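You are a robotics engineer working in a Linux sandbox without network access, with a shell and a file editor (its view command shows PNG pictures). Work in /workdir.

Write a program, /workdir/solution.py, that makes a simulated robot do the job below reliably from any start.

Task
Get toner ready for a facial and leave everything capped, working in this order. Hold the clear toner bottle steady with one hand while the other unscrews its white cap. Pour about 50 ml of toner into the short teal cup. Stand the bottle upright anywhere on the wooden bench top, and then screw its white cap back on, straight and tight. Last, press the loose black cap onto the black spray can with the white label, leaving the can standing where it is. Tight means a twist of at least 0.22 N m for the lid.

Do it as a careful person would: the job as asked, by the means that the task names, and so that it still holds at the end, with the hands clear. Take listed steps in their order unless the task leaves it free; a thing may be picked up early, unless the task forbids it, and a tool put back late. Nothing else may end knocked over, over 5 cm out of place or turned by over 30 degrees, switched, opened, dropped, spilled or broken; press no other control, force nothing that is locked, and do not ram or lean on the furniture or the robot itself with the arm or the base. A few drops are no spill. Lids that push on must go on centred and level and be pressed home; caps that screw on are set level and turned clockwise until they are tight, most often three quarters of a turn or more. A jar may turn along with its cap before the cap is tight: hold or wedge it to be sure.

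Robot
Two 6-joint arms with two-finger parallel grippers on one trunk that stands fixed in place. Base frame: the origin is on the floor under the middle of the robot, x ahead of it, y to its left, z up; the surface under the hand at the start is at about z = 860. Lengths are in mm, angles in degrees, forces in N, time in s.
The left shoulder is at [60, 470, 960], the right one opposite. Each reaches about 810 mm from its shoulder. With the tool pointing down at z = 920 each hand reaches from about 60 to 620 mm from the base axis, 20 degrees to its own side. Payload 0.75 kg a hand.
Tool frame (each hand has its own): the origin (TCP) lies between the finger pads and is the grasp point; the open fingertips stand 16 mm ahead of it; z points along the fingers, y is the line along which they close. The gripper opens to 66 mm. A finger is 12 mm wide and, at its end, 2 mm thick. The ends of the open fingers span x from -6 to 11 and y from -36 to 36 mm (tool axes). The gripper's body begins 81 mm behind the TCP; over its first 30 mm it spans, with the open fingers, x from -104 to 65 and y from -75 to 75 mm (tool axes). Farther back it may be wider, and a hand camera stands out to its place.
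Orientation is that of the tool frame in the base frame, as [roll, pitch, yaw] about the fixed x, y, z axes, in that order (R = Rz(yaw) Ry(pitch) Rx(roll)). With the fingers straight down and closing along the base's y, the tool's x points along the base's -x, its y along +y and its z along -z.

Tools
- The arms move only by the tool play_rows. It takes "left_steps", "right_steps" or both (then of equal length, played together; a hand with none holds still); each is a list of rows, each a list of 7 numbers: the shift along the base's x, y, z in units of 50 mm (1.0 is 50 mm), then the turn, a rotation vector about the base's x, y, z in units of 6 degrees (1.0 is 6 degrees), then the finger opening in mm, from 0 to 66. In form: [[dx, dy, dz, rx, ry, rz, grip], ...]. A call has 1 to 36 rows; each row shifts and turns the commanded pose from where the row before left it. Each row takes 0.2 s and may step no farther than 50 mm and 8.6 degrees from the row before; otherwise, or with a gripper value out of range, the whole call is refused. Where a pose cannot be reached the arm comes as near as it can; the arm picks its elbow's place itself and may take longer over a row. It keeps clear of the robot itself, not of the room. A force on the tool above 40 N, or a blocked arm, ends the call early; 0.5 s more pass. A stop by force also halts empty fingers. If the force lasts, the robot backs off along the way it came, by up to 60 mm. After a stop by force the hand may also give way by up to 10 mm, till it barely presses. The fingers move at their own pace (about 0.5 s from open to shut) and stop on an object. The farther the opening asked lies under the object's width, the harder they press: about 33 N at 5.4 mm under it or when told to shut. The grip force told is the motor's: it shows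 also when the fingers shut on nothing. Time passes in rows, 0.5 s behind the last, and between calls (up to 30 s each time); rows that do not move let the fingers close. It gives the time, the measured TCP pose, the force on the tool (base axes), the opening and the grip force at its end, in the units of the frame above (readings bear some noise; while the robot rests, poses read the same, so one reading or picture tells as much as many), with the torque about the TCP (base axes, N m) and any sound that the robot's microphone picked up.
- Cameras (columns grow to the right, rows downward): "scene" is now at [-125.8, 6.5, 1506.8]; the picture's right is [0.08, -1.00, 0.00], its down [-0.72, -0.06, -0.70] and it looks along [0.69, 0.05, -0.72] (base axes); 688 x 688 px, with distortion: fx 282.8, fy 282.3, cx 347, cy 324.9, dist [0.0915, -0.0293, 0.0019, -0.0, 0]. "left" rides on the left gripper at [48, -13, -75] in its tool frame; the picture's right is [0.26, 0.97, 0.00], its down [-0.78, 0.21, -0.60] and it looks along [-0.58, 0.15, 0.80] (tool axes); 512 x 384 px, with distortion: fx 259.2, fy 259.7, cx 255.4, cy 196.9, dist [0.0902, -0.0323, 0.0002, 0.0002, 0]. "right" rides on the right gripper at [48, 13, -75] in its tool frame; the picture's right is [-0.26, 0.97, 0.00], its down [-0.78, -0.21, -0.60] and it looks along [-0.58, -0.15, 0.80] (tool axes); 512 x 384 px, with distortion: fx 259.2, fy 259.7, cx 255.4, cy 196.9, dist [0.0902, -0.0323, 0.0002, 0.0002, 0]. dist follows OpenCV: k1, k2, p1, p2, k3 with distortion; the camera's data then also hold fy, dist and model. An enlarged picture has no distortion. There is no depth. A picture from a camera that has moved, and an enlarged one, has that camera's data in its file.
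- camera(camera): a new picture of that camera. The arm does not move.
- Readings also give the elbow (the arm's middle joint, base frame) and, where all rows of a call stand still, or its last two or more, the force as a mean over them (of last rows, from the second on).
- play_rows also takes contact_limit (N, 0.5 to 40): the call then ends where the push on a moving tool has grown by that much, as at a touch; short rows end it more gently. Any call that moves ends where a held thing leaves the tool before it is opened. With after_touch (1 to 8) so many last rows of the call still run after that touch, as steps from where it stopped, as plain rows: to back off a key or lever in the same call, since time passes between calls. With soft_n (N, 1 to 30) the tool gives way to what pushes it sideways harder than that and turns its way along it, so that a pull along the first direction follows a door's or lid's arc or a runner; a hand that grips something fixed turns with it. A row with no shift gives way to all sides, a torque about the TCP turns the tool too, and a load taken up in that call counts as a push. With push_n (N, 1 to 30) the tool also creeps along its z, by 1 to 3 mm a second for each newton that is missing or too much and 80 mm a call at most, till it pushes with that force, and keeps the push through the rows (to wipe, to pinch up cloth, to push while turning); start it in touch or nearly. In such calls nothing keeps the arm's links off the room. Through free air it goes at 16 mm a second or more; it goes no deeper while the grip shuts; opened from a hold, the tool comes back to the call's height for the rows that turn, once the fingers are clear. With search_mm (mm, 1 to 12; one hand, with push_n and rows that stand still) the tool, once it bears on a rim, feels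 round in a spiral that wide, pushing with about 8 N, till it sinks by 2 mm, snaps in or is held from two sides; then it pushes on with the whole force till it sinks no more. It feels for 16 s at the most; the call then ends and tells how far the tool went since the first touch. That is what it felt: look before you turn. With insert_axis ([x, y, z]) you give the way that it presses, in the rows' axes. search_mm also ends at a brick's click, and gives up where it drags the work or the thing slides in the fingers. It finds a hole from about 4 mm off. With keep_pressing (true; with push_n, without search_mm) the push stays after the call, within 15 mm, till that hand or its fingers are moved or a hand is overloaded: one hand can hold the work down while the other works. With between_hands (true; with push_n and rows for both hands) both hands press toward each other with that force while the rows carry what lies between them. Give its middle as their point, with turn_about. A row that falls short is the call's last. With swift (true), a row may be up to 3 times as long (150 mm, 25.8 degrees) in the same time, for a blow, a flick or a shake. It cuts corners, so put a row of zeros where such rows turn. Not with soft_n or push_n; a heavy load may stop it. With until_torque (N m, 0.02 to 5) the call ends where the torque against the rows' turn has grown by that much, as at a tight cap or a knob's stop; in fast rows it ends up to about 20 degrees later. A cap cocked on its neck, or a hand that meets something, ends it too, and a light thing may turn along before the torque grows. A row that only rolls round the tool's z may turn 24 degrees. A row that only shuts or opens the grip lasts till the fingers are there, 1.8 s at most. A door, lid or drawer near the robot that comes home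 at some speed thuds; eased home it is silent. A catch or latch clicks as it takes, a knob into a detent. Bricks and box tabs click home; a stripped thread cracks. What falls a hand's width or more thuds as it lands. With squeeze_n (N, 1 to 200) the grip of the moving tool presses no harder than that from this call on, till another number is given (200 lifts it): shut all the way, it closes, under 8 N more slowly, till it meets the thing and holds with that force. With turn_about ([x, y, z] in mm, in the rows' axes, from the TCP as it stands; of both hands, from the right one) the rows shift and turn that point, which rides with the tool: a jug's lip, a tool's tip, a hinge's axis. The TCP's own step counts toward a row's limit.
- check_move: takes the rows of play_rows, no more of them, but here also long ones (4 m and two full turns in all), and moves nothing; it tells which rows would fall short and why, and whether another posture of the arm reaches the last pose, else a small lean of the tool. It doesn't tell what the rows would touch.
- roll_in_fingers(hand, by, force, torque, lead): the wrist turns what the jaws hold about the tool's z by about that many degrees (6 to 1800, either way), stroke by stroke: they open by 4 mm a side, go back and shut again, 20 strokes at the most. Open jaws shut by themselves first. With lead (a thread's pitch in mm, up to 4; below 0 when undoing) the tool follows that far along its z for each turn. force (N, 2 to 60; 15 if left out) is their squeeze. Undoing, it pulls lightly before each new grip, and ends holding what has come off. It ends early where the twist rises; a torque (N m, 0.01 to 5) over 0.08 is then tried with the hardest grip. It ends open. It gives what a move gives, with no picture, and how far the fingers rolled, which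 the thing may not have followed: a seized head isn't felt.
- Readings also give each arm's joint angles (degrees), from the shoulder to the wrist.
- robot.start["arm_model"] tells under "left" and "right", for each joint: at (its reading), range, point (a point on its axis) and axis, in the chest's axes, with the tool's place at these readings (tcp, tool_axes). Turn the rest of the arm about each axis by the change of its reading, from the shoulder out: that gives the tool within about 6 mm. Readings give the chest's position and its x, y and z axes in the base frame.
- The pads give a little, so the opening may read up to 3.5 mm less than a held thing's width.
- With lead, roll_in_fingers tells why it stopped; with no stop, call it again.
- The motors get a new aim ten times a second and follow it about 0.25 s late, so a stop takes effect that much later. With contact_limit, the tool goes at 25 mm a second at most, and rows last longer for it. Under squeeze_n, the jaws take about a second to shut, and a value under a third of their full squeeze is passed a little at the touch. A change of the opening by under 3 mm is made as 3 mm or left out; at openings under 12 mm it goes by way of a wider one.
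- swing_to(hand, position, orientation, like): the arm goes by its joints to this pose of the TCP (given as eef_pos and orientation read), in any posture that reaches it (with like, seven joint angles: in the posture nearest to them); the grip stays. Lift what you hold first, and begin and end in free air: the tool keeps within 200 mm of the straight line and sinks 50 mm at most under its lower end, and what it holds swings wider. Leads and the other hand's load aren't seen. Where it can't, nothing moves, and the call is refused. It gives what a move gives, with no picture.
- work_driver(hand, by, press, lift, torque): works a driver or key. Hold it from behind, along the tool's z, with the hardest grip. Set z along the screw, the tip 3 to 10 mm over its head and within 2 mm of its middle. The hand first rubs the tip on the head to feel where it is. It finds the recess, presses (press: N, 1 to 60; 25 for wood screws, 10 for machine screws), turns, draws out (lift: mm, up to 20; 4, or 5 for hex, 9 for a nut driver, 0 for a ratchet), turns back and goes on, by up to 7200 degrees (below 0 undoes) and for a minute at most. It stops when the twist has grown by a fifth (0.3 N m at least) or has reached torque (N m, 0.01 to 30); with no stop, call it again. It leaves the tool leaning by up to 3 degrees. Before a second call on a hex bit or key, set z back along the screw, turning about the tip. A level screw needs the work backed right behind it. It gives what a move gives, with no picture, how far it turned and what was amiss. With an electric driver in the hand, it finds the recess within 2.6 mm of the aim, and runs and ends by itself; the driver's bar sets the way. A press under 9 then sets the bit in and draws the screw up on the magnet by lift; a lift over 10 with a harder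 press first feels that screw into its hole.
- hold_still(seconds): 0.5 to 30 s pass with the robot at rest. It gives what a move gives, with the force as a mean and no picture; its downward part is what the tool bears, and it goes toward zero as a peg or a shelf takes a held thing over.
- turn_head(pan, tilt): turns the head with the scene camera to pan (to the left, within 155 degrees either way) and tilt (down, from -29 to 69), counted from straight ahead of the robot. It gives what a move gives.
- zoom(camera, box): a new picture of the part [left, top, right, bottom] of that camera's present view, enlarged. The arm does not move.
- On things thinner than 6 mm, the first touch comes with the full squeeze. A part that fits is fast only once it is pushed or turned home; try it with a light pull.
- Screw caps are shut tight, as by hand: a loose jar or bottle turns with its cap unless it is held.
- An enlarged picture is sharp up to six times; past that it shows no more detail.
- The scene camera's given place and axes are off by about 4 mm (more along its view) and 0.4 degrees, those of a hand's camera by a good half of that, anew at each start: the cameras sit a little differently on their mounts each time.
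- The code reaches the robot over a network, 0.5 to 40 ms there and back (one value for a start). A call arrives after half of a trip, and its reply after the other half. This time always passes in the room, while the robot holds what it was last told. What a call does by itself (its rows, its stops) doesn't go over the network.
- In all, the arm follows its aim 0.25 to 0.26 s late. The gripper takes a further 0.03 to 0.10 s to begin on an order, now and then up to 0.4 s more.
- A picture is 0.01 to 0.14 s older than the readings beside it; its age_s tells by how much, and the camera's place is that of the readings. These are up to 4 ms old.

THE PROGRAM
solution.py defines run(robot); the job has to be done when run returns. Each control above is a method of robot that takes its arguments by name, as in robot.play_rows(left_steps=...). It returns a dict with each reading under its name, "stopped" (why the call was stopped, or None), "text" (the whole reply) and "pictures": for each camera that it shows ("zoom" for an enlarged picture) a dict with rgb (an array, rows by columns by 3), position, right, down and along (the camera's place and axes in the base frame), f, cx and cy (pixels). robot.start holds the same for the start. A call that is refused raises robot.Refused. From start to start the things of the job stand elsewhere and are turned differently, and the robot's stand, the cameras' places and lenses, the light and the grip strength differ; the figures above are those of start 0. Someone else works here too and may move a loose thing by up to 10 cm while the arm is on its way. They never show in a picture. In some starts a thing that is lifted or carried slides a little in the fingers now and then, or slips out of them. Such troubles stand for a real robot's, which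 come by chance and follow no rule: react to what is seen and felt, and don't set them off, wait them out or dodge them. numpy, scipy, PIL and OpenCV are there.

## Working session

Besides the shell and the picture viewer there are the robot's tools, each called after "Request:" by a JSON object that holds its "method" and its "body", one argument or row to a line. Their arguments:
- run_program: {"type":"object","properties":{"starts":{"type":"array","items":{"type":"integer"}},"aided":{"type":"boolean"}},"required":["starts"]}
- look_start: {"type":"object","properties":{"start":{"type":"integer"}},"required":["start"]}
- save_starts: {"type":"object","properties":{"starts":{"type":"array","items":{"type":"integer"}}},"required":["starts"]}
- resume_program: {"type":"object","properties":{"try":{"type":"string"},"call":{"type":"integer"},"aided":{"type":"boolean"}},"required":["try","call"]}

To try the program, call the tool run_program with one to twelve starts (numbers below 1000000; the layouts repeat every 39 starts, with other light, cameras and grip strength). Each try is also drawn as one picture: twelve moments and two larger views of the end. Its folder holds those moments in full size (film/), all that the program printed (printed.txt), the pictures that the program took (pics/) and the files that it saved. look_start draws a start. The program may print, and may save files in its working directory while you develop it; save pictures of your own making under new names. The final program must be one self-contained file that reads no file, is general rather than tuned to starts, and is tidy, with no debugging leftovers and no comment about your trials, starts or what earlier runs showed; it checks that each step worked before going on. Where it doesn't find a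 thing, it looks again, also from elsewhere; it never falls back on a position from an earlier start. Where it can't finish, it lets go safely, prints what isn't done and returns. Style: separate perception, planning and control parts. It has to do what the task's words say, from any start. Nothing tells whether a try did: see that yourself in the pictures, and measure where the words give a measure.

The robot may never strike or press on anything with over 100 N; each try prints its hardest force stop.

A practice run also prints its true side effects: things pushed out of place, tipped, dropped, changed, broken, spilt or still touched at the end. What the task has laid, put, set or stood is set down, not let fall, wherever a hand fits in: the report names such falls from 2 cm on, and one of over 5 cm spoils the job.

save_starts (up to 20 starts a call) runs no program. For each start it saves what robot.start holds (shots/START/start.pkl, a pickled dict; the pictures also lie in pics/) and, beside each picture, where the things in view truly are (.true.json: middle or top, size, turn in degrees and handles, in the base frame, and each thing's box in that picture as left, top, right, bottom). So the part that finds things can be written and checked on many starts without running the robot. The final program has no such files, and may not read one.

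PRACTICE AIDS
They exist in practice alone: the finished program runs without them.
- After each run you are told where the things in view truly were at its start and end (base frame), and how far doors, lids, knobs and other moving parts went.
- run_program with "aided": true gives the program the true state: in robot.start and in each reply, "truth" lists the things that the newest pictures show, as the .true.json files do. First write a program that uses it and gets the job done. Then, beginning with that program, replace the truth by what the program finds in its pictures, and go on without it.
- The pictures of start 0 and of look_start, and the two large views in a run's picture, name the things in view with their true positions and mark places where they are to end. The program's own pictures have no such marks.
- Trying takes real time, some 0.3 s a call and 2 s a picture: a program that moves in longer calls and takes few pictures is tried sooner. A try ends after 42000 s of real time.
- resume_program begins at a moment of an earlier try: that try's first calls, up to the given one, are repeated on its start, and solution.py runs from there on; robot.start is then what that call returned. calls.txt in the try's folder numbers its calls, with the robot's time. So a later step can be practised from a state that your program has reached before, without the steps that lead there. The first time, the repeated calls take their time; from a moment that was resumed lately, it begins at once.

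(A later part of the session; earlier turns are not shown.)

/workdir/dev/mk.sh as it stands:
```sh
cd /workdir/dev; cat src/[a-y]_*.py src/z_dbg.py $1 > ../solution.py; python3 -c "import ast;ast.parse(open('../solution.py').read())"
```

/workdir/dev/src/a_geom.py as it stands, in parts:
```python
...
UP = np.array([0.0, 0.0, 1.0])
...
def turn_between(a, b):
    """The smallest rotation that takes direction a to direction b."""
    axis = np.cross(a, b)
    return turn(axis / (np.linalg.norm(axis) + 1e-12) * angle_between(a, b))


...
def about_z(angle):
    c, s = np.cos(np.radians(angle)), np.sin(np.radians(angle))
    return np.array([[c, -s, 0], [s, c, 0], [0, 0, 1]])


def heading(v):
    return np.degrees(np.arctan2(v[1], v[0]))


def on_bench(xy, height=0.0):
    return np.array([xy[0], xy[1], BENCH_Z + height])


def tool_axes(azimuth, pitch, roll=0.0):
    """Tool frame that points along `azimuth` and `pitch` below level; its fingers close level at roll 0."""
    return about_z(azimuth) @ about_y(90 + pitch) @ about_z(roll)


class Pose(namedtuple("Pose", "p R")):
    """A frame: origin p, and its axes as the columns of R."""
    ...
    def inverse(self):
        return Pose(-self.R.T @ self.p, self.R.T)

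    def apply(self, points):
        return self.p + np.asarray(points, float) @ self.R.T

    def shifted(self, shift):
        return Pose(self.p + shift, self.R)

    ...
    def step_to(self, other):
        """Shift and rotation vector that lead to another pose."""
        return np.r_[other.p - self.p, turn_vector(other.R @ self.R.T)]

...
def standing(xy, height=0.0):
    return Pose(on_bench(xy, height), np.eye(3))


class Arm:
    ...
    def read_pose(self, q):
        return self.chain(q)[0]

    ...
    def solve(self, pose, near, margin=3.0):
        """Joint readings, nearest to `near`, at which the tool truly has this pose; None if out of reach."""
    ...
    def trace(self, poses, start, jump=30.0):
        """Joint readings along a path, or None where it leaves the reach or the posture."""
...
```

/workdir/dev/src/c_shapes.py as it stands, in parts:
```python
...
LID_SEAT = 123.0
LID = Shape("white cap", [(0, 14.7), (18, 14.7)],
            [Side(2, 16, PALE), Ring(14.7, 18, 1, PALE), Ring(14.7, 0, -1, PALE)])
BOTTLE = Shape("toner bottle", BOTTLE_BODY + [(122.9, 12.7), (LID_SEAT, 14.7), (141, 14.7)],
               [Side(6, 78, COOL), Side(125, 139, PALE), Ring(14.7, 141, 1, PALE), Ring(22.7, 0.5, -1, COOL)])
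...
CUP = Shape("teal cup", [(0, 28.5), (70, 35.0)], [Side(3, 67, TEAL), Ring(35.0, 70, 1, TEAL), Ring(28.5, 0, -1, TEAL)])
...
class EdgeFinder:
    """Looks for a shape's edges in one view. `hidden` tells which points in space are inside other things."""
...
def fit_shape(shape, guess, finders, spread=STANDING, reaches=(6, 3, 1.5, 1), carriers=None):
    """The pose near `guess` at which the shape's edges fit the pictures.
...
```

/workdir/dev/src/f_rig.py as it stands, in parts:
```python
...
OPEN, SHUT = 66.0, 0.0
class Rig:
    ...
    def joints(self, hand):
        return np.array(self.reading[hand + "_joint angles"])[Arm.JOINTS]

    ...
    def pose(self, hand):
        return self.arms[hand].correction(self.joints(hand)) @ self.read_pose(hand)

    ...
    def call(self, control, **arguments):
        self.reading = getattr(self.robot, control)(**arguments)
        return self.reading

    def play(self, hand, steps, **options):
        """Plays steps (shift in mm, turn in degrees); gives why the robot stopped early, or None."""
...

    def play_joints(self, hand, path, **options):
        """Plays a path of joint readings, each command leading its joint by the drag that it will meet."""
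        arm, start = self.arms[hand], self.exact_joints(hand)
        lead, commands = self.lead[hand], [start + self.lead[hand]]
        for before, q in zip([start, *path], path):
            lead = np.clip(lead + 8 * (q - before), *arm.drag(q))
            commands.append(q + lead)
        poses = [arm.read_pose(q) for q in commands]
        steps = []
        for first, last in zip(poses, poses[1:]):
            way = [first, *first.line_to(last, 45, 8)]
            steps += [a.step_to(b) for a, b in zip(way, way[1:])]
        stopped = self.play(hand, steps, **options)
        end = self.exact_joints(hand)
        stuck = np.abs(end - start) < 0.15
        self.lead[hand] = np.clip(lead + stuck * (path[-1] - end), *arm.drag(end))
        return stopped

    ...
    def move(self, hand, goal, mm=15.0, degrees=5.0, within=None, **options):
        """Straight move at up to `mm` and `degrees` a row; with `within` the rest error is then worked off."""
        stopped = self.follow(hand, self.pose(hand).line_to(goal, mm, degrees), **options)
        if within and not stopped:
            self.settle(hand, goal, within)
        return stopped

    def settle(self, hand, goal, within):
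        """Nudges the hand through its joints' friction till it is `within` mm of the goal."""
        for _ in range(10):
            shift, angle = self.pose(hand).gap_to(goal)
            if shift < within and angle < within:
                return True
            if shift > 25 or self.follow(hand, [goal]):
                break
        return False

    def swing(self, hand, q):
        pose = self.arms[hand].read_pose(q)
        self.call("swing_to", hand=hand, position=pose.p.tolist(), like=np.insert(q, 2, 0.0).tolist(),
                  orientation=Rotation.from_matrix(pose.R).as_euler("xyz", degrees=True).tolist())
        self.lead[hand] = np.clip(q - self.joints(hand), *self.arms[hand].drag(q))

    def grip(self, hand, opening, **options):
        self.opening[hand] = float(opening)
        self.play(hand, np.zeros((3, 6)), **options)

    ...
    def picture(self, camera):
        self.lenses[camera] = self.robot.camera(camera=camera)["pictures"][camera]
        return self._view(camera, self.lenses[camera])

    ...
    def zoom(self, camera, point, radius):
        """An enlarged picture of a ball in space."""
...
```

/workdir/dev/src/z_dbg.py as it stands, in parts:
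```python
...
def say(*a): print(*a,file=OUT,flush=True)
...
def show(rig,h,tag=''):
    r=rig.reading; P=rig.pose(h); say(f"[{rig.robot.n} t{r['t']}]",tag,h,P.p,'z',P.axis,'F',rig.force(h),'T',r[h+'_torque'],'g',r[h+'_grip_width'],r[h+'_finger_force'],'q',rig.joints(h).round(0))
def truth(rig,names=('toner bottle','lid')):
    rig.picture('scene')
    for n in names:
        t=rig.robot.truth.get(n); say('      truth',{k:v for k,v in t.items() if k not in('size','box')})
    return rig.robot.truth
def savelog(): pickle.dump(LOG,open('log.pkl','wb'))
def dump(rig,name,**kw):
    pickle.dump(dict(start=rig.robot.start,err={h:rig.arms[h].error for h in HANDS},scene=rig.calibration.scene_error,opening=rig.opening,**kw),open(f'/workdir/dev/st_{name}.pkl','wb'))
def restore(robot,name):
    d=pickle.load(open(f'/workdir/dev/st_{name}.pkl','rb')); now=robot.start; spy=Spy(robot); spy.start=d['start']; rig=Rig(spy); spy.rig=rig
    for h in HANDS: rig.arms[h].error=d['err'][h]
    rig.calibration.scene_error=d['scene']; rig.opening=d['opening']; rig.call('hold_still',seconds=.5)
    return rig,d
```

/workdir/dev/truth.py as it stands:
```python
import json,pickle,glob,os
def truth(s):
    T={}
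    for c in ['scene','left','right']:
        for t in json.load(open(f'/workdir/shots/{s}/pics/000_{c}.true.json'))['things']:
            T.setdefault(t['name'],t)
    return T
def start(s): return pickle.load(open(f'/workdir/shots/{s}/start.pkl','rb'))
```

```bash
cd /workdir/dev; python3 - <<'E'
s=open('src/f_rig.py').read()
s=s.replace("def play_joints(self, hand, path, **options):","def play_joints(self, hand, path, eagerness=6.0, **options):")
s=s.replace("lead + 8 * (q - before)","lead + eagerness * (q - before)")
a=s.index('    def settle'); b=s.index('    def swing')
s=s[:a]+'''    def settle(self, hand, goal, within):
        """Nudges the hand till it is `within` mm of the goal sideways, and about twice that in height."""
        for _ in range(10):
            step = self.pose(hand).step_to(goal)
            if np.linalg.norm(step * [1, 1, 0.5, 1, 1, 1]) < within:
                return True
            path = self.arms[hand].trace([goal], self.joints(hand), jump=8)
            if path is None or self.play_joints(hand, path, eagerness=0.7):
                break
        return False

'''+s[b:]
open('src/f_rig.py','w').write(s)
E
cat > e7.py <<'E'
def look(rig,tag,p,r=110):
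    TAG[0]=tag; return rig.zoom('scene',np.array(p,float),r)
def run(robot):
    rig,d=restore(robot,'cal0'); T=d['T']; L=rig.arms['left']; Rr=rig.arms['right']
    try:
        c=np.array(T['toner bottle']['centre']); v=look(rig,'bottle',c,80)
        f=fit_shape(BOTTLE,standing(c),[EdgeFinder(v)],reaches=(12,6,3,1.5,1)); say('bottle',f.pose.p,f.support); B=f.pose
        c=np.array(T['mixing cup']['centre']); v2=look(rig,'cup',c,60)
        f=fit_shape(CUP,standing(c),[EdgeFinder(v2)],reaches=(12,6,3,1.5,1)); say('cup',f.pose.p,f.support); C=f.pose
        az=heading(B.p-L.shoulder); R=tool_axes(az,10); G=Pose(B.p+[0,0,66],R); out=about_z(az)[:,0]
        pre=G.shifted(-75*out+[0,0,10]); q=L.solve(pre.shifted([0,0,130]),np.array([45,0,100,0,-30,0])); say(q)
        rig.swing('left',q); rig.move('left',pre,within=1); show(rig,'left','pre'); TAG[0]='pre'; h=rig.picture('left'); look(rig,'pre',G.p,150)
        f=fit_shape(BOTTLE,B,[EdgeFinder(v),EdgeFinder(h)]); say('bottle2',f.pose.p,f.support)
        G=Pose(f.pose.p+[0,0,66],R); B=f.pose
        rig.move('left',G,mm=8,within=.8); show(rig,'left','at'); TAG[0]='at'; rig.picture('left'); look(rig,'at',G.p)
        rig.grip('left',SHUT); show(rig,'left','shut'); rig.picture('left'); look(rig,'shut',G.p); truth(rig)
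        held=rig.pose('left').inverse()@B
        rig.move('left',rig.pose('left').shifted([0,0,30]),mm=8); show(rig,'left','lift'); look(rig,'lift',G.p); truth(rig)
        W=Pose(on_bench((330,-70)),about_z(heading(on_bench((330,-70))-L.shoulder)-az))
        rig.move('left',W.shifted([0,0,30])@held.inverse(),within=1); show(rig,'left','over'); look(rig,'over',W.p+[0,0,90]); truth(rig)
        rig.move('left',W.shifted([0,0,-1])@held.inverse(),mm=4); show(rig,'left','down'); look(rig,'down',W.p+[0,0,70]); truth(rig); rig.picture('left')
        say('pred',(rig.pose('left')@held).p)
        dump(rig,'held0',T=T,held=tuple(held),C=tuple(C),W=tuple(W),lead=rig.lead); say('held at',rig.robot.n)
    finally: savelog()
E
sh mk.sh e7.py
```

```text
(no output)
```

Request:
{"method": "resume_program", "body": {
  "try": "006_start0",
  "call": 55,
  "aided": true
}}

```text
start 0: the program ran to its end; ended at 103 s after 42 calls; force stops 0; side effects: toner bottle is still touched; picture: runs/011_start0/film.png
truly, at the start (base frame, mm): toner bottle middle [351.0, 89.0, 929.0], turned -66.0 degrees; mixing cup middle [410.0, 291.0, 895.0], turned -123.0 degrees; care bench top top [660.0, 70.0, 860.0], turned -90.0 degrees; deodorant can middle [512.0, -11.0, 921.0], turned 147.0 degrees; lid middle [351.0, 89.0, 992.0], turned -66.0 degrees; deodorant can cap middle [380.0, -200.0, 884.0], turned -90.0 degrees; measuring jug middle [596.0, 123.0, 920.0], turned -80.0 degrees; rinsing beaker middle [610.0, -20.0, 910.0], turned -90.0 degrees; battery middle [650.0, 169.0, 885.0], turned -90.0 degrees; battery middle [650.0, 201.0, 885.0], turned -90.0 degrees; wax spatula middle [600.0, -165.0, 861.0], turned -94.0 degrees; battery middle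 [650.0, 233.0, 885.0], turned -90.0 degrees; battery middle [650.0, 265.0, 885.0], turned -90.0 degrees
truly, at the end (base frame, mm): toner bottle middle [320.0, -69.0, 930.0], turned -78.0 degrees; mixing cup middle [410.0, 291.0, 895.0], turned -123.0 degrees; deodorant can middle [512.0, -11.0, 921.0], turned 147.0 degrees; lid middle [319.0, -69.0, 993.0], turned -78.0 degrees; deodorant can cap middle [380.0, -200.0, 884.0], turned -90.0 degrees; rinsing beaker middle [610.0, -20.0, 910.0], turned -90.0 degrees; wax spatula middle [600.0, -165.0, 861.0], turned -94.0 degrees; measuring jug middle [596.0, 123.0, 920.0], turned -80.0 degrees; blush brush middle [639.0, -245.0, 874.0], turned -85.0 degrees; wax pot middle [692.0, -56.0, 898.0], turned -110.0 degrees; powder brush middle [640.0, -326.0, 874.0], turned -85.0 degrees; battery middle [650.0, 169.0, 885.0], turned -90.0 degrees; hand wash bottle middle [336.0, 108.0, 567.0], turned -90.0 degrees; battery middle [650.0, 233.0, 885.0], turned -90.0 degrees
truly, parts that move: battery tester switch turns from -7 (shut) to 7 (open) degrees: -7 at the start, -7 to -7 on the way, -7 at the end; battery tester bay spring contact slides from 0 (shut) to 3 (open) mm: -0 at the start, -0 to -0 on the way, -0 at the end
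```

```bash
cd /workdir/dev; cat ../runs/011*/dbg.txt; python3 lg.py 11; tail -3 ../runs/011*/calls.txt
```

```text
bottle [357.53  89.46 860.  ] 0.9849550269898913
cup [415.23 291.65 860.  ] 0.9824252168942627
[ 54.47 -18.23 141.71  -1.71 -22.12  -4.95]
[10 t83.5] pre left [311.53 148.5  937.45] z [ 0.61 -0.77 -0.17] F [-1.5  3.  -9. ] T [-0.07, 0.02, 0.08] g 66.0 0.0 q [ 54.   8. 150.  -3. -57.  -3.]
bottle2 [357.68  89.58 860.  ] 0.8188923570657646
[19 t90.5] at left [357.84  89.26 925.97] z [ 0.6  -0.78 -0.17] F [  1.5  -2.9 -11.1] T [0.15, 0.07, 0.11] g 66.0 0.1 q [ 54.  18. 135.  -4. -52.  -3.]
[22 t91.9] shut left [357.45  88.9  926.2 ] z [ 0.6  -0.78 -0.18] F [ 1.58 -3.4  -6.97] T [-0.38, -0.13, 0.06] g 47.5 32.9 q [ 54.  18. 135.  -4. -52.  -3.]
      truth {'name': 'toner bottle', 'centre': [349.0, 88.0, 929.0], 'yaw': -66.0, 'tilt': 1, 'foot_top_z': [860.0, 999.0]}
      truth {'name': 'lid', 'centre': [349.0, 88.0, 993.0], 'yaw': -66.0, 'tilt': 1, 'foot_top_z': [984.0, 1002.0]}
[26 t93.3] lift left [358.35  88.47 954.57] z [ 0.61 -0.78 -0.18] F [  0.    0.5 -15.1] T [-0.35, -0.15, 0.11] g 47.5 33.1 q [ 54.  13. 134.  -4. -45.  -3.]
      truth {'name': 'toner bottle', 'centre': [350.0, 88.0, 958.0], 'yaw': -66.0, 'tilt': 0, 'foot_top_z': [889.0, 1027.0]}
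      truth {'name': 'lid', 'centre': [350.0, 87.0, 1021.0], 'yaw': -66.0, 'tilt': 0, 'foot_top_z': [1012.0, 1031.0]}
[36 t101.2] over left [329.85 -69.92 955.22] z [ 0.44 -0.88 -0.18] F [  6.4 -11.9  -9. ] T [0.13, 0.15, 0.11] g 47.5 33.2 q [ 65.  28. 106.  -4. -33.  -3.]
      truth {'name': 'toner bottle', 'centre': [320.0, -70.0, 958.0], 'yaw': -78.0, 'tilt': 1, 'foot_top_z': [889.0, 1027.0]}
      truth {'name': 'lid', 'centre': [320.0, -70.0, 1021.0], 'yaw': -78.0, 'tilt': 1, 'foot_top_z': [1012.0, 1031.0]}
[39 t103.4] down left [329.47 -68.32 927.23] z [ 0.43 -0.88 -0.18] F [-1.6  3.1  5.9] T [0.42, 0.1, -0.05] g 47.5 33.0 q [ 65.  32. 107.  -5. -37.  -3.]
      truth {'name': 'toner bottle', 'centre': [320.0, -69.0, 930.0], 'yaw': -78.0, 'tilt': 1, 'foot_top_z': [860.0, 999.0]}
      truth {'name': 'lid', 'centre': [319.0, -69.0, 993.0], 'yaw': -78.0, 'tilt': 1, 'foot_top_z': [984.0, 1003.0]}
pred [330.25 -67.23 861.04]
held at 42
0:scene_zoom:2:bottle 1:scene_zoom:3:cup 2:left:11:pre 3:scene_zoom:12:pre 4:left:20:at 5:scene_zoom:21:at 6:left:23:at 7:scene_zoom:24:shut 8:scene:25:shut 9:scene_zoom:27:lift 10:scene:28:lift 11:scene_zoom:37:over 12:scene:38:over 13:scene_zoom:40:down 14:scene:41:down 15:left:42:down
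95 103.4 s zoom
96 103.5 s camera
97 103.5 s camera
```

```bash
cd /workdir/dev; python3 lg.py 11 3 500 2 3 4 7 9 13
```

```text
(no output)
```

View /workdir/dev/v.png

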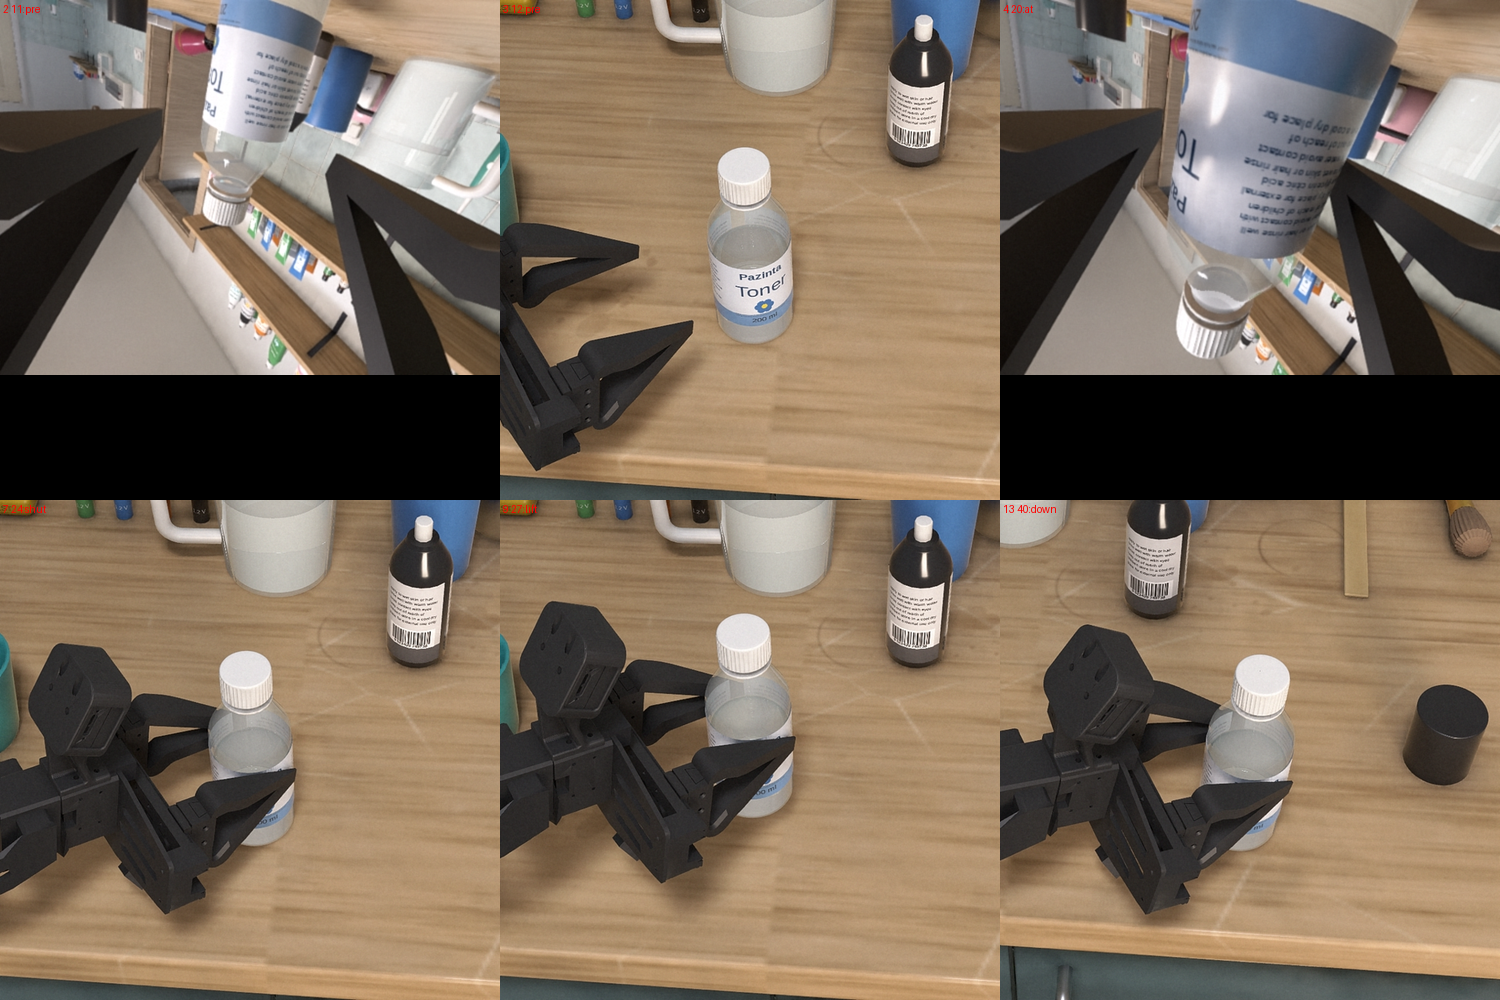

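```bash
cd /workdir/dev; sed -i 's/rig.opening=d\[.opening.\];/rig.opening=d["opening"]; rig.lead=d.get("lead",rig.lead);/' src/z_dbg.py; sed -i 's/opening=rig.opening,\*\*kw)/opening=rig.opening,**{"lead":rig.lead,**kw})/' src/z_dbg.py
cat >> src/z_dbg.py <<'E'
def look(rig,tag,p,r=110):
    TAG[0]=tag; return rig.zoom('scene',np.array(p,float),r)
E
cat > e8.py <<'E'
def run(robot):
    rig,d=restore(robot,'held0'); T=d['T']; L=rig.arms['left']; A=rig.arms['right']; held=Pose(*d['held'])
    try:
        B=rig.pose('left')@held; v=look(rig,'b',B.p+[0,0,75],80); h=rig.picture('left')
        for fs in([v],[v,h]):
            f=fit_shape(LID,B@Pose(np.array([0,0,LID_SEAT]),np.eye(3)),[EdgeFinder(x) for x in fs],spread=(10,10,1,1,1)); say('lid',f.pose.p,f.pose.axis,f.support)
        top=f.pose.apply([0,0,18]); az=heading(top-A.shoulder); R=tool_axes(az,90); G=Pose(top-[0,0,1]-2.5*R[:,0],R)
        q=A.solve(G.shifted([0,0,90]),np.array([45,0,100,0,60,0])); say(q); rig.swing('right',q)
        rig.move('right',G.shifted([0,0,40]),within=1); show(rig,'right','above'); TAG[0]='above'; r=rig.picture('right'); rz=rig.zoom('right',top,30); h2=rig.picture('left'); v2=look(rig,'above',top)
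        for fs in([r],[rz],[rz,v]):
            f=fit_shape(LID,f.pose,[EdgeFinder(x) for x in fs],spread=(10,10,1,1,1)); say('lid',f.pose.p,f.pose.axis,f.support)
        top=f.pose.apply([0,0,18]); G=Pose(top-[0,0,1]-2.5*R[:,0],R)
        rig.grip('right',44); rig.move('right',G,mm=6,within=.8); show(rig,'right','at'); TAG[0]='at'; rig.picture('right'); rig.picture('left'); look(rig,'at',top,70)
        dump(rig,'oncap0',T=T,held=tuple(held),C=d['C'],W=d['W']); say('oncap at',rig.robot.n)
        r=rig.call('roll_in_fingers',hand='right',by=-720,force=30,torque=0.8,lead=-3); say(r['text']); show(rig,'right','rolled'); show(rig,'left')
        TAG[0]='rolled'; rig.picture('right'); rig.picture('left'); look(rig,'rolled',top,70); truth(rig)
    finally: savelog()
E
sh mk.sh e8.py
```

```text
(no output)
```

Request:
{"method": "resume_program", "body": {
  "try": "011_start0",
  "call": 97,
  "aided": true
}}

```text
start 0: the program ran to its end; ended at 157 s after 30 calls; force stops 0; side effects: toner bottle is still touched; toner bottle/cap is still touched; picture: runs/012_start0/film.png
truly, at the start (base frame, mm): toner bottle middle [351.0, 89.0, 929.0], turned -66.0 degrees; mixing cup middle [410.0, 291.0, 895.0], turned -123.0 degrees; care bench top top [660.0, 70.0, 860.0], turned -90.0 degrees; deodorant can middle [512.0, -11.0, 921.0], turned 147.0 degrees; lid middle [351.0, 89.0, 992.0], turned -66.0 degrees; deodorant can cap middle [380.0, -200.0, 884.0], turned -90.0 degrees; measuring jug middle [596.0, 123.0, 920.0], turned -80.0 degrees; rinsing beaker middle [610.0, -20.0, 910.0], turned -90.0 degrees; battery middle [650.0, 169.0, 885.0], turned -90.0 degrees; battery middle [650.0, 201.0, 885.0], turned -90.0 degrees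; wax spatula middle [600.0, -165.0, 861.0], turned -94.0 degrees; battery middle [650.0, 233.0, 885.0], turned -90.0 degrees; battery middle [650.0, 265.0, 885.0], turned -90.0 degrees
truly, at the end (base frame, mm): toner bottle middle [322.0, -68.0, 929.0], turned -78.0 degrees; mixing cup middle [410.0, 291.0, 895.0], turned -123.0 degrees; deodorant can middle [512.0, -11.0, 921.0], turned 147.0 degrees; lid middle [322.0, -67.0, 995.0], turned 72.0 degrees; deodorant can cap middle [380.0, -200.0, 884.0], turned -90.0 degrees; rinsing beaker middle [610.0, -20.0, 910.0], turned -90.0 degrees; wax spatula middle [600.0, -165.0, 861.0], turned -94.0 degrees; measuring jug middle [596.0, 123.0, 920.0], turned -80.0 degrees; blush brush middle [639.0, -245.0, 874.0], turned -85.0 degrees; wax pot middle [692.0, -56.0, 898.0], turned -110.0 degrees; powder brush middle [640.0, -326.0, 874.0], turned -85.0 degrees; battery middle [650.0, 169.0, 885.0], turned -90.0 degrees; battery middle [650.0, 233.0, 885.0], turned -90.0 degrees
truly, parts that move: battery tester switch turns from -7 (shut) to 7 (open) degrees: -7 at the start, -7 to -7 on the way, -7 at the end
```

```bash
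cd /workdir/dev; cat ../runs/012*/dbg.txt; python3 lg.py 12; tail -3 ../runs/012*/calls.txt
```

```text
lid [327.03 -68.95 983.44] [-0.   -0.01  1.  ] 0.9661382095354825
lid [327.09 -68.8  983.52] [-0.   -0.01  1.  ] 0.6815691128583022
[ 55.07  30.1   40.08   2.95 112.72  -4.54]
[6 t108.9] above right [ 328.24  -66.72 1040.21] z [ 0.  0. -1.] F [14.8 21.3  7.7] T [-0.27, 0.17, 0.03] g 66.0 0.0 q [ 55.  26.  56.   3. 100.  -5.]
lid [325.68 -68.84 984.01] [-0. -0.  1.] 1.0
lid [325.52 -69.11 984.77] [-0. -0.  1.] 1.0
lid [325.55 -69.02 984.97] [0. 0. 1.] 0.9700146695257912
[22 t119.8] at right [ 327.08  -67.28 1003.73] z [ 0.  0. -1.] F [-2.5 -1.2 -2.3] T [-0.24, 0.28, -0.02] g 43.9 0.1 q [55. 25. 65.  3. 92. -4.]
oncap at 25
   ! 26 roll_in_fingers the arm has no room for the strokes ['fingers rolled: -153.0', 'strokes: 5', 'stopped: the arm has no room for the strokes']
t: 156.6
left_eef_pos: [306.6, -78.7, 916.5]
left_orientation: [157.9, 77.4, 89.5]
left_contact_force: [-1.0, 0.0, 1.0]
left_torque: [-0.07, -0.09, 0.02]
left_grip_width: 47.5
left_finger_force: 33.4
left_joint angles: [64.8, 31.9, 0.0, 107.1, -4.9, -37.4, -1.5]
left_elbow: [148.8, 280.8, 1183.1]
right_eef_pos: [322.8, -77.3, 1009.2]
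right_orientation: [-178.8, 2.7, 51.0]
right_contact_force: [0.9, -1.8, 0.7]
right_torque: [0.09, -0.08, -0.02]
right_grip_width: 28.4
right_finger_force: 32.8
right_joint angles: [55.6, 25.1, 0.0, 64.4, 1.4, 93.0, -175.3]
right_elbow: [162.1, -320.0, 1206.1]
chest position: [-0.2, 0.2, 960.0]
chest axes: [[1.0, 0.0, 0.0], [0.0, 1.0, 0.0], [0.0, 0.0, 1.0]]
head pan, tilt: [4.5, 45.9]
fingers rolled: -153.0
strokes: 5
stopped: the arm has no room for the strokes
[26 t156.6] rolled right [ 328.31  -68.6  1007.95] z [ 0.03 -0.01 -1.  ] F [ 0.9 -1.8  0.7] T [0.09, -0.08, -0.02] g 28.4 32.8 q [  56.   25.   64.    1.   93. -175.]
[26 t156.6]  left [331.51 -68.22 926.82] z [ 0.43 -0.88 -0.17] F [-1.  0.  1.] T [-0.07, -0.09, 0.02] g 47.5 33.4 q [ 65.  32. 107.  -5. -37.  -2.]
      truth {'name': 'toner bottle', 'centre': [322.0, -68.0, 929.0], 'yaw': -78.0, 'tilt': 1, 'foot_top_z': [860.0, 999.0]}
      truth {'name': 'lid', 'centre': [322.0, -67.0, 995.0], 'yaw': 72.0, 'tilt': 1, 'foot_top_z': [985.0, 1004.0]}
0:scene_zoom:2:b 1:left:3:b 2:right:7:above 3:right_zoom:8:above 4:left:9:above 5:scene_zoom:10:above 6:right:23:at 7:left:24:at 8:scene_zoom:25:at 9:right:27:rolled 10:left:28:rolled 11:scene_zoom:29:rolled 12:scene:30:rolled
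125 156.7 s camera
126 156.7 s zoom
127 156.7 s camera
```

```bash
cd /workdir/dev; python3 lg.py 12 3 512 2 3 4 6 7 8 9 10 11; python3 -c "
from truth import *
print(start(0)['arm_model']['right']['range'],start(0)['arm_model']['left']['range'])"
```

```text
[[-175.0, 175.0], [-104.0, 70.0], [0.0, 0.0], [2.0, 178.0], [-175.0, 175.0], [-105.0, 126.0], [-175.0, 175.0]] [[-175.0, 175.0], [-104.0, 70.0], [0.0, 0.0], [2.0, 178.0], [-175.0, 175.0], [-105.0, 126.0], [-175.0, 175.0]]
```

View /workdir/dev/v.png

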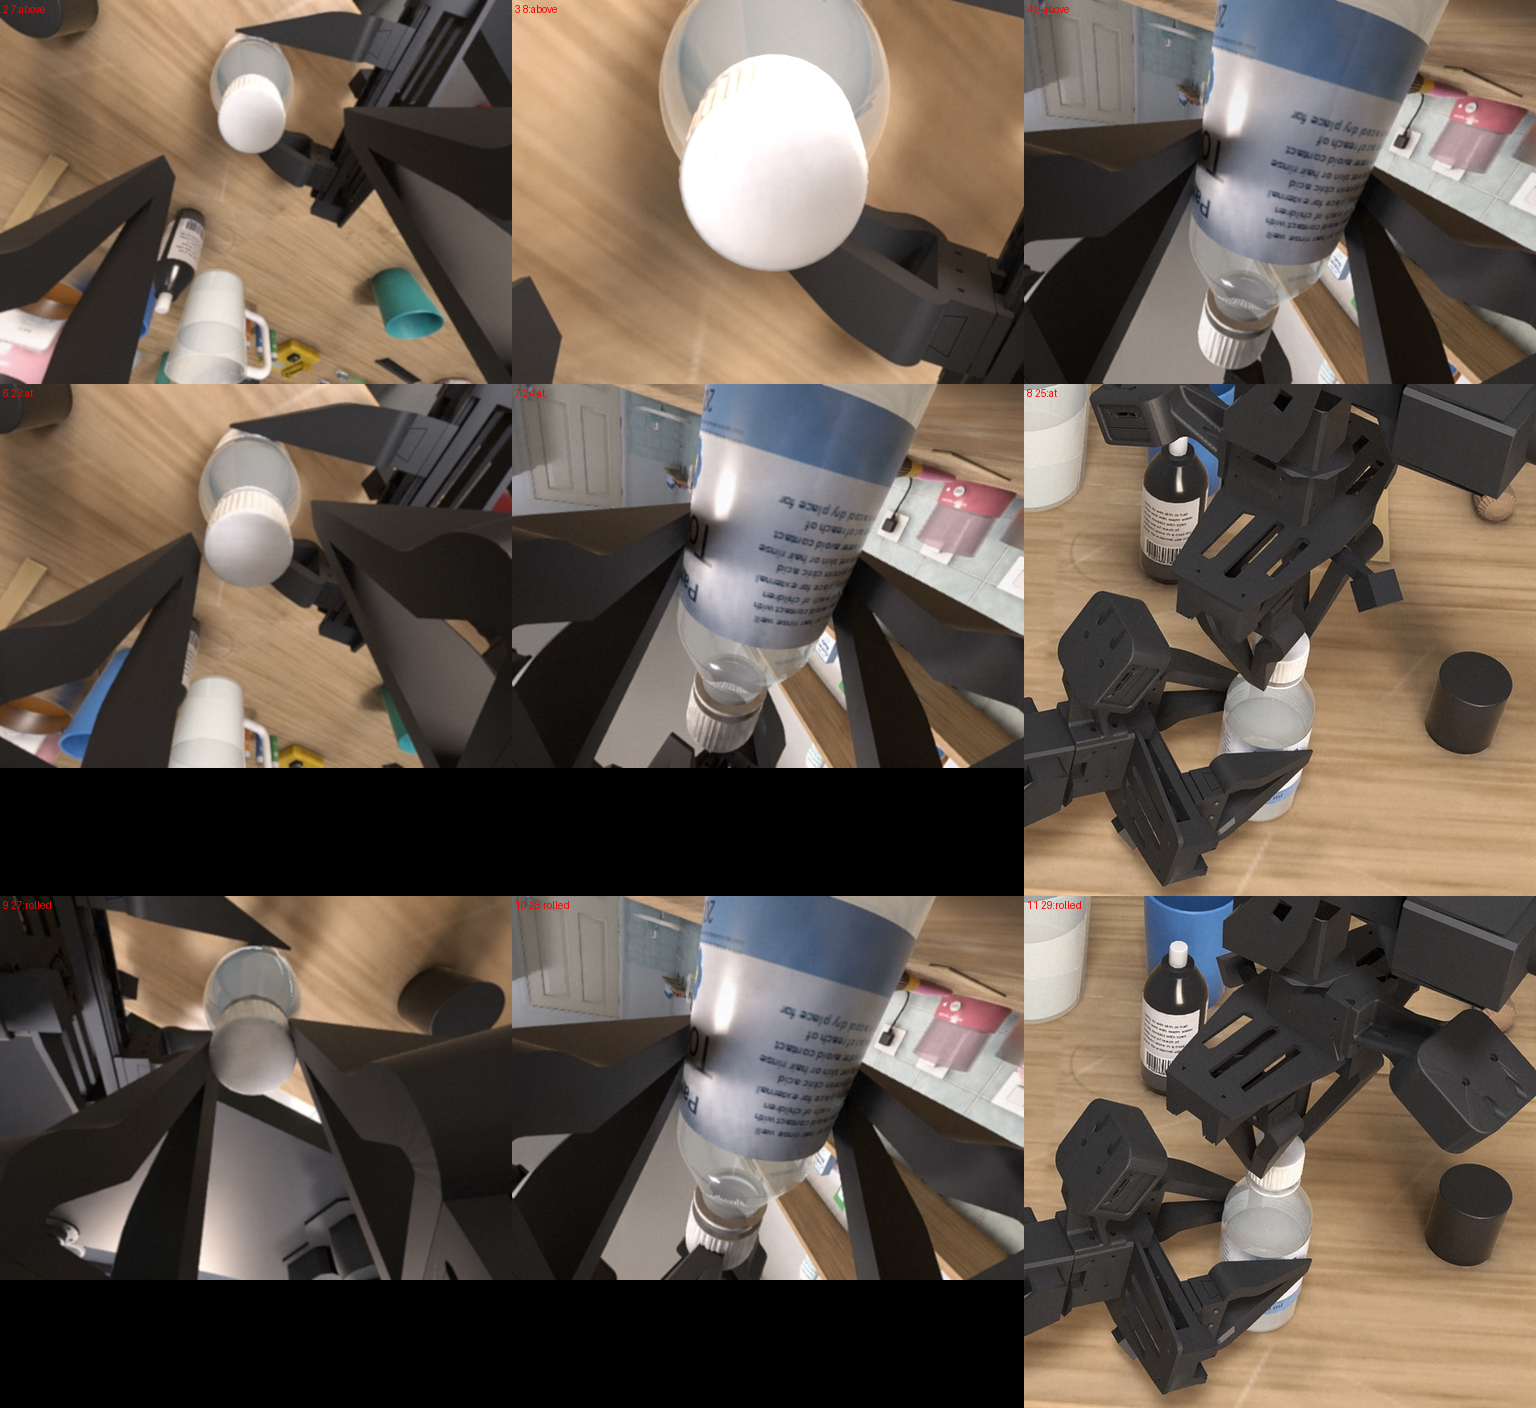

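```bash
cd /workdir/dev; cat > e9.py <<'E'
def roll(rig,h,by,rise=0,rate=12,**o):
    n=int(np.ceil(abs(by)/rate)); ax=-rig.read_pose(h).axis
    return rig.play(h,[np.r_[ax*rise/n,ax*by/n]]*n,**o)
def run(robot):
    rig,d=restore(robot,'oncap0'); T=d['T']; L=rig.arms['left']; A=rig.arms['right']; held=Pose(*d['held'])
    try:
        top=np.array([325.5,-69,1002.5]); G=Pose(top-[0,0,1],rig.pose('right').R)
        rig.move('right',G,within=.8)
        for k in range(5):
            roll(rig,'right',-75 if k==0 else -150,rate=20); G=Pose(G.p,tool_axes(0,90)@about_z(0)); cur=rig.pose('right'); G=Pose(G.p,turn_between(cur.axis,-UP)@cur.R); rig.settle('right',G,.8); show(rig,'right','back')
            rig.grip('right',SHUT); show(rig,'right','shut')
            for j in range(3):
                roll(rig,'right',50,rise=.5); show(rig,'right','  turn')
            G=G.shifted([0,0,1.2]); show(rig,'left')
            TAG[0]=f'k{k}'; rig.picture('right'); rig.zoom('left',top-[0,0,15],35); look(rig,f'k{k}',top,50); truth(rig)
            if k<4: rig.grip('right',40); truth(rig,('lid',))
        P=rig.pose('right'); say(rig.move('right',P.shifted([0,0,25]),mm=3,contact_limit=15)); show(rig,'right','lifted'); show(rig,'left'); TAG[0]='lifted';rig.picture('right'); rig.zoom('left',top-[0,0,5],45); look(rig,f'lifted',top,50); truth(rig)
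        dump(rig,'off0',T=T,held=tuple(held),C=d['C'],W=d['W']); say('off at',rig.robot.n)
    finally: savelog()
E
sh mk.sh e9.py
```

```text
(no output)
```

Request:
{"method": "resume_program", "body": {
  "try": "012_start0",
  "call": 122,
  "aided": true
}}

```text
start 0: the program crashed; ended at 176 s after 66 calls; force stops 0; side effects: toner bottle is still touched; picture: runs/013_start0/film.png
truly, at the start (base frame, mm): toner bottle middle [351.0, 89.0, 929.0], turned -66.0 degrees; mixing cup middle [410.0, 291.0, 895.0], turned -123.0 degrees; care bench top top [660.0, 70.0, 860.0], turned -90.0 degrees; deodorant can middle [512.0, -11.0, 921.0], turned 147.0 degrees; lid middle [351.0, 89.0, 992.0], turned -66.0 degrees; deodorant can cap middle [380.0, -200.0, 884.0], turned -90.0 degrees; measuring jug middle [596.0, 123.0, 920.0], turned -80.0 degrees; rinsing beaker middle [610.0, -20.0, 910.0], turned -90.0 degrees; battery middle [650.0, 169.0, 885.0], turned -90.0 degrees; battery middle [650.0, 201.0, 885.0], turned -90.0 degrees; wax spatula middle [600.0, -165.0, 861.0], turned -94.0 degrees; battery middle [650.0, 233.0, 885.0], turned -90.0 degrees; battery middle [650.0, 265.0, 885.0], turned -90.0 degrees
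truly, at the end (base frame, mm): toner bottle middle [327.0, -63.0, 930.0], turned -69.0 degrees; mixing cup middle [410.0, 291.0, 895.0], turned -123.0 degrees; deodorant can middle [512.0, -11.0, 921.0], turned 147.0 degrees; lid middle [330.0, -64.0, 996.0], turned -147.0 degrees; deodorant can cap middle [380.0, -200.0, 884.0], turned -90.0 degrees; rinsing beaker middle [610.0, -20.0, 910.0], turned -90.0 degrees; wax spatula middle [600.0, -165.0, 861.0], turned -94.0 degrees; measuring jug middle [596.0, 123.0, 920.0], turned -80.0 degrees; blush brush middle [639.0, -245.0, 874.0], turned -85.0 degrees; wax pot middle [692.0, -56.0, 898.0], turned -110.0 degrees; powder brush middle [640.0, -326.0, 874.0], turned -85.0 degrees; battery middle [650.0, 169.0, 885.0], turned -90.0 degrees; battery middle [650.0, 233.0, 885.0], turned -90.0 degrees
Traceback (most recent call last):
  File "solution.py", line 807, in run
    P=rig.pose('right'); say(rig.move('right',P.shifted([0,0,25]),mm=3,contact_limit=15)); show(rig,'right','lifted'); show(rig,'left'); TAG[0]='lifted';rig.picture('right'); rig.zoom('left',top-[0,0,5],45); look(rig,f'lifted',top,50); truth(rig)
                             ~~~~~~~~^^^^^^^^^^^^^^^^^^^^^^^^^^^^^^^^^^^^^^^^^^^^^^^^^^^
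  File "solution.py", line 695, in move
    stopped = self.follow(hand, self.pose(hand).line_to(goal, mm, degrees), **options)
  File "solution.py", line 690, in follow
    raise Trouble(f"the {hand} arm cannot follow its path")
<run_path>.Trouble: the right arm cannot follow its path
```

```bash
cd /workdir/dev; cat ../runs/013*/dbg.txt; python3 lg.py 13; tail -1 ../runs/013*/calls.txt
```

```text
[14 t131.1] back right [324.37 -69.08 999.36] z [-0.01 -0.   -1.  ] F [ 4.1  6.4 -0.9] T [-0.31, 0.09, 0.03] g 43.9 0.1 q [55. 25. 66.  3. 92. 70.]
[15 t132.4] shut right [324.58 -69.1  999.6 ] z [-0.01 -0.   -1.  ] F [6.52 9.39 0.07] T [-0.19, 0.35, 0.08] g 28.1 33.4 q [55. 25. 66.  3. 92. 70.]
[16 t133.9]   turn right [ 327.89  -73.03 1001.99] z [-0.03  0.   -1.  ] F [ -8.9 -13.3 -11.4] T [-0.05, -0.4, -0.05] g 28.1 33.0 q [54. 25. 66.  5. 93. 20.]
[17 t135.6]   turn right [ 331.06  -75.8  1003.69] z [-0.06 -0.   -1.  ] F [-14.  -22.2 -14.5] T [0.11, -0.65, -0.11] g 28.1 32.8 q [ 53.  26.  64.   6.  95. -31.]
[18 t137.1]   turn right [ 331.85  -74.43 1004.74] z [-0.09 -0.01 -1.  ] F [-11.8 -20.7 -15. ] T [0.29, -0.89, -0.12] g 28.1 33.0 q [ 53.  27.  61.   7.  97. -81.]
[18 t137.1]  left [327.77 -70.7  929.19] z [ 0.43 -0.89 -0.17] F [-2.4  1.7  4.8] T [0.04, 0.52, 0.11] g 47.5 33.5 q [ 65.  32. 107.  -5. -38.  -1.]
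      truth {'name': 'toner bottle', 'centre': [318.0, -71.0, 932.0], 'yaw': -79.0, 'tilt': 2, 'foot_top_z': [862.0, 1002.0]}
      truth {'name': 'lid', 'centre': [320.0, -71.0, 997.0], 'yaw': 69.0, 'tilt': 2, 'foot_top_z': [988.0, 1007.0]}
      truth {'name': 'lid', 'centre': [321.0, -71.0, 996.0], 'yaw': 69.0, 'tilt': 1, 'foot_top_z': [987.0, 1006.0]}
[25 t140.8] back right [ 324.33  -70.63 1012.56] z [-0.1  -0.05 -0.99] F [-5.9 -6.5 -1.2] T [-0.19, 0.01, 0.04] g 39.9 0.1 q [ 54.  29.  57.   6. 102.  68.]
[26 t142.1] shut right [ 324.55  -70.53 1012.58] z [-0.11 -0.05 -0.99] F [ -9.88 -12.86  -0.39] T [0.26, -0.22, 0.01] g 27.7 33.0 q [ 54.  29.  57.   6. 102.  69.]
[27 t143.7]   turn right [ 327.83  -74.4  1013.44] z [-0.11 -0.05 -0.99] F [ -9.4 -16.1   0.4] T [-0.34, -0.49, -0.08] g 27.4 33.0 q [ 53.  30.  56.   6. 103.  20.]
[28 t145.2]   turn right [ 333.72  -76.68 1014.87] z [-0.12 -0.06 -0.99] F [-10.7 -21.2  -5.3] T [-0.13, -0.9, -0.08] g 27.1 33.2 q [ 52.  30.  55.   6. 104. -30.]
[29 t146.7]   turn right [ 331.69  -74.05 1014.9 ] z [-0.14 -0.06 -0.99] F [ -8.6 -18.2  -6.3] T [0.24, -0.21, -0.14] g 27.1 33.0 q [ 52.  32.  53.   7. 106. -80.]
[29 t146.7]  left [327.58 -70.04 926.52] z [ 0.43 -0.89 -0.17] F [-3.1  3.5  3. ] T [0.2, -0.19, -0.05] g 46.5 32.7 q [ 65.  32. 107.  -5. -38.  -3.]
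      truth {'name': 'toner bottle', 'centre': [318.0, -68.0, 929.0], 'yaw': -75.0, 'tilt': 1, 'foot_top_z': [860.0, 999.0]}
      truth {'name': 'lid', 'centre': [317.0, -69.0, 997.0], 'yaw': -139.0, 'tilt': 7, 'foot_top_z': [985.0, 1008.0]}
      truth {'name': 'lid', 'centre': [319.0, -67.0, 996.0], 'yaw': -142.0, 'tilt': 1, 'foot_top_z': [987.0, 1005.0]}
[36 t150.4] back right [ 325.64  -71.08 1014.19] z [-0.15 -0.08 -0.99] F [-13.5 -17.5  -7.1] T [0.24, -0.24, -0.05] g 40.3 0.8 q [ 53.  32.  52.   8. 108.  68.]
[37 t151.7] shut right [ 325.36  -70.56 1014.37] z [-0.15 -0.08 -0.99] F [ -8.95 -11.79  -0.82] T [0.15, -0.2, -0.04] g 28.7 33.2 q [ 53.  32.  52.   8. 108.  69.]
   ! 38 play_rows stopped in row 5 (right hand): the held thing left the tool; the commanded pose is now the measured one ['stopped in row 5 (right hand): the held thing left the tool; the commanded pose is now the measured one']
[38 t153.9]   turn right [ 322.67  -71.37 1016.96] z [-0.17 -0.07 -0.98] F [-0.4 -0.9 -0.2] T [0.06, 0.06, 0.02] g 0.0 26.0 q [ 53.  32.  51.   8. 108.  20.]
[39 t155.5]   turn right [ 321.41  -71.83 1017.69] z [-0.18 -0.07 -0.98] F [-10.4 -12.6  -7.4] T [0.2, -0.28, -0.09] g 0.0 25.7 q [ 53.  32.  51.   9. 109. -30.]
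[40 t157.0]   turn right [ 320.8   -72.29 1021.96] z [-0.2  -0.06 -0.98] F [-14.2 -17.8  -7.6] T [0.16, -0.23, -0.08] g 0.0 25.1 q [ 52.  32.  50.  10. 110. -80.]
[40 t157.0]  left [336.14 -65.96 926.21] z [ 0.45 -0.88 -0.17] F [ 1.  -0.5  0.2] T [0.06, 0.09, 0.06] g 45.5 30.3 q [ 64.  32. 107.  -4. -38.  -1.]
      truth {'name': 'toner bottle', 'centre': [326.0, -63.0, 930.0], 'yaw': -70.0, 'tilt': 2, 'foot_top_z': [860.0, 1000.0]}
      truth {'name': 'lid', 'centre': [328.0, -63.0, 996.0], 'yaw': -153.0, 'tilt': 2, 'foot_top_z': [986.0, 1006.0]}
      truth {'name': 'lid', 'centre': [334.0, -58.0, 996.0], 'yaw': -152.0, 'tilt': 3, 'foot_top_z': [986.0, 1006.0]}
[47 t160.8] back right [ 320.49  -71.73 1021.58] z [-0.21 -0.09 -0.97] F [-7.  -7.2 -1.4] T [0.19, -0.23, -0.03] g 39.9 0.1 q [ 53.  34.  48.  10. 112.  69.]
[48 t162.1] shut right [ 320.72  -71.83 1021.44] z [-0.21 -0.08 -0.97] F [-3.98 -3.79 -0.21] T [0.11, 0.04, 0.0] g 0.0 25.5 q [ 53.  34.  48.  10. 112.  69.]
[49 t163.6]   turn right [ 320.38  -72.15 1021.34] z [-0.22 -0.09 -0.97] F [-14.9 -18.8  -8.9] T [0.19, -0.25, -0.11] g 0.0 25.8 q [ 52.  34.  48.  11. 112.  20.]
[50 t165.2]   turn right [ 321.3   -71.03 1022.48] z [-0.23 -0.08 -0.97] F [-14.4 -17.1  -7.4] T [0.29, -0.15, -0.07] g 0.0 25.4 q [ 52.  35.  46.  12. 113. -30.]
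[51 t166.7]   turn right [ 321.52  -71.57 1022.52] z [-0.24 -0.08 -0.97] F [-11.2 -13.6  -5.8] T [0.03, -0.03, -0.03] g 0.0 25.5 q [ 52.  35.  46.  12. 114. -80.]
[51 t166.7]  left [337.52 -65.37 926.45] z [ 0.45 -0.88 -0.17] F [0.7 1.  0.6] T [0.04, -0.08, 0.01] g 45.5 30.4 q [ 64.  32. 107.  -5. -38.  -1.]
      truth {'name': 'toner bottle', 'centre': [327.0, -63.0, 930.0], 'yaw': -69.0, 'tilt': 3, 'foot_top_z': [859.0, 1000.0]}
      truth {'name': 'lid', 'centre': [330.0, -64.0, 996.0], 'yaw': -147.0, 'tilt': 3, 'foot_top_z': [986.0, 1006.0]}
      truth {'name': 'lid', 'centre': [339.0, -57.0, 996.0], 'yaw': -147.0, 'tilt': 4, 'foot_top_z': [986.0, 1007.0]}
[58 t170.3] back right [ 320.67  -70.85 1021.82] z [-0.26 -0.12 -0.96] F [-16.8 -19.3  -9.3] T [0.19, -0.25, -0.05] g 39.9 0.2 q [ 52.  38.  42.  12. 118.  70.]
[59 t171.6] shut right [ 320.95  -70.73 1021.57] z [-0.26 -0.12 -0.96] F [-16.17 -19.92  -9.32] T [0.26, -0.23, -0.04] g 0.0 25.8 q [ 52.  38.  42.  12. 118.  70.]
[60 t173.2]   turn right [ 319.82  -70.83 1021.62] z [-0.27 -0.12 -0.96] F [-4.7 -7.  -2.1] T [0.02, -0.06, -0.03] g 0.0 26.1 q [ 52.  38.  42.  12. 118.  21.]
[61 t174.8]   turn right [ 320.    -70.14 1022.44] z [-0.29 -0.12 -0.95] F [-15.5 -19.1  -7.3] T [0.19, -0.13, -0.12] g 0.0 25.9 q [ 52.  39.  40.  13. 119. -29.]
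[62 t176.3]   turn right [ 321.13  -70.55 1021.62] z [-0.3  -0.11 -0.95] F [-1.8 -0.8  0.7] T [0.18, -0.21, -0.12] g 0.0 26.1 q [ 52.  39.  40.  14. 119. -79.]
[62 t176.3]  left [337.32 -65.38 926.47] z [ 0.45 -0.88 -0.17] F [-0.3 -0.8  0.2] T [-0.08, -0.04, 0.04] g 45.5 29.6 q [ 64.  32. 107.  -4. -38.  -1.]
      truth {'name': 'toner bottle', 'centre': [327.0, -63.0, 930.0], 'yaw': -69.0, 'tilt': 3, 'foot_top_z': [859.0, 1000.0]}
      truth {'name': 'lid', 'centre': [330.0, -64.0, 996.0], 'yaw': -147.0, 'tilt': 3, 'foot_top_z': [986.0, 1006.0]}
0:right:19:k0 1:left_zoom:20:k0 2:scene_zoom:21:k0 3:scene:22:k0 4:scene:24:k0 5:right:30:k1 6:left_zoom:31:k1 7:scene_zoom:32:k1 8:scene:33:k1 9:scene:35:k1 10:right:41:k2 11:left_zoom:42:k2 12:scene_zoom:43:k2 13:scene:44:k2 14:scene:46:k2 15:right:52:k3 16:left_zoom:53:k3 17:scene_zoom:54:k3 18:scene:55:k3 19:scene:57:k3 20:right:63:k4 21:left_zoom:64:k4 22:scene_zoom:65:k4 23:scene:66:k4
188 176.4 s camera
```

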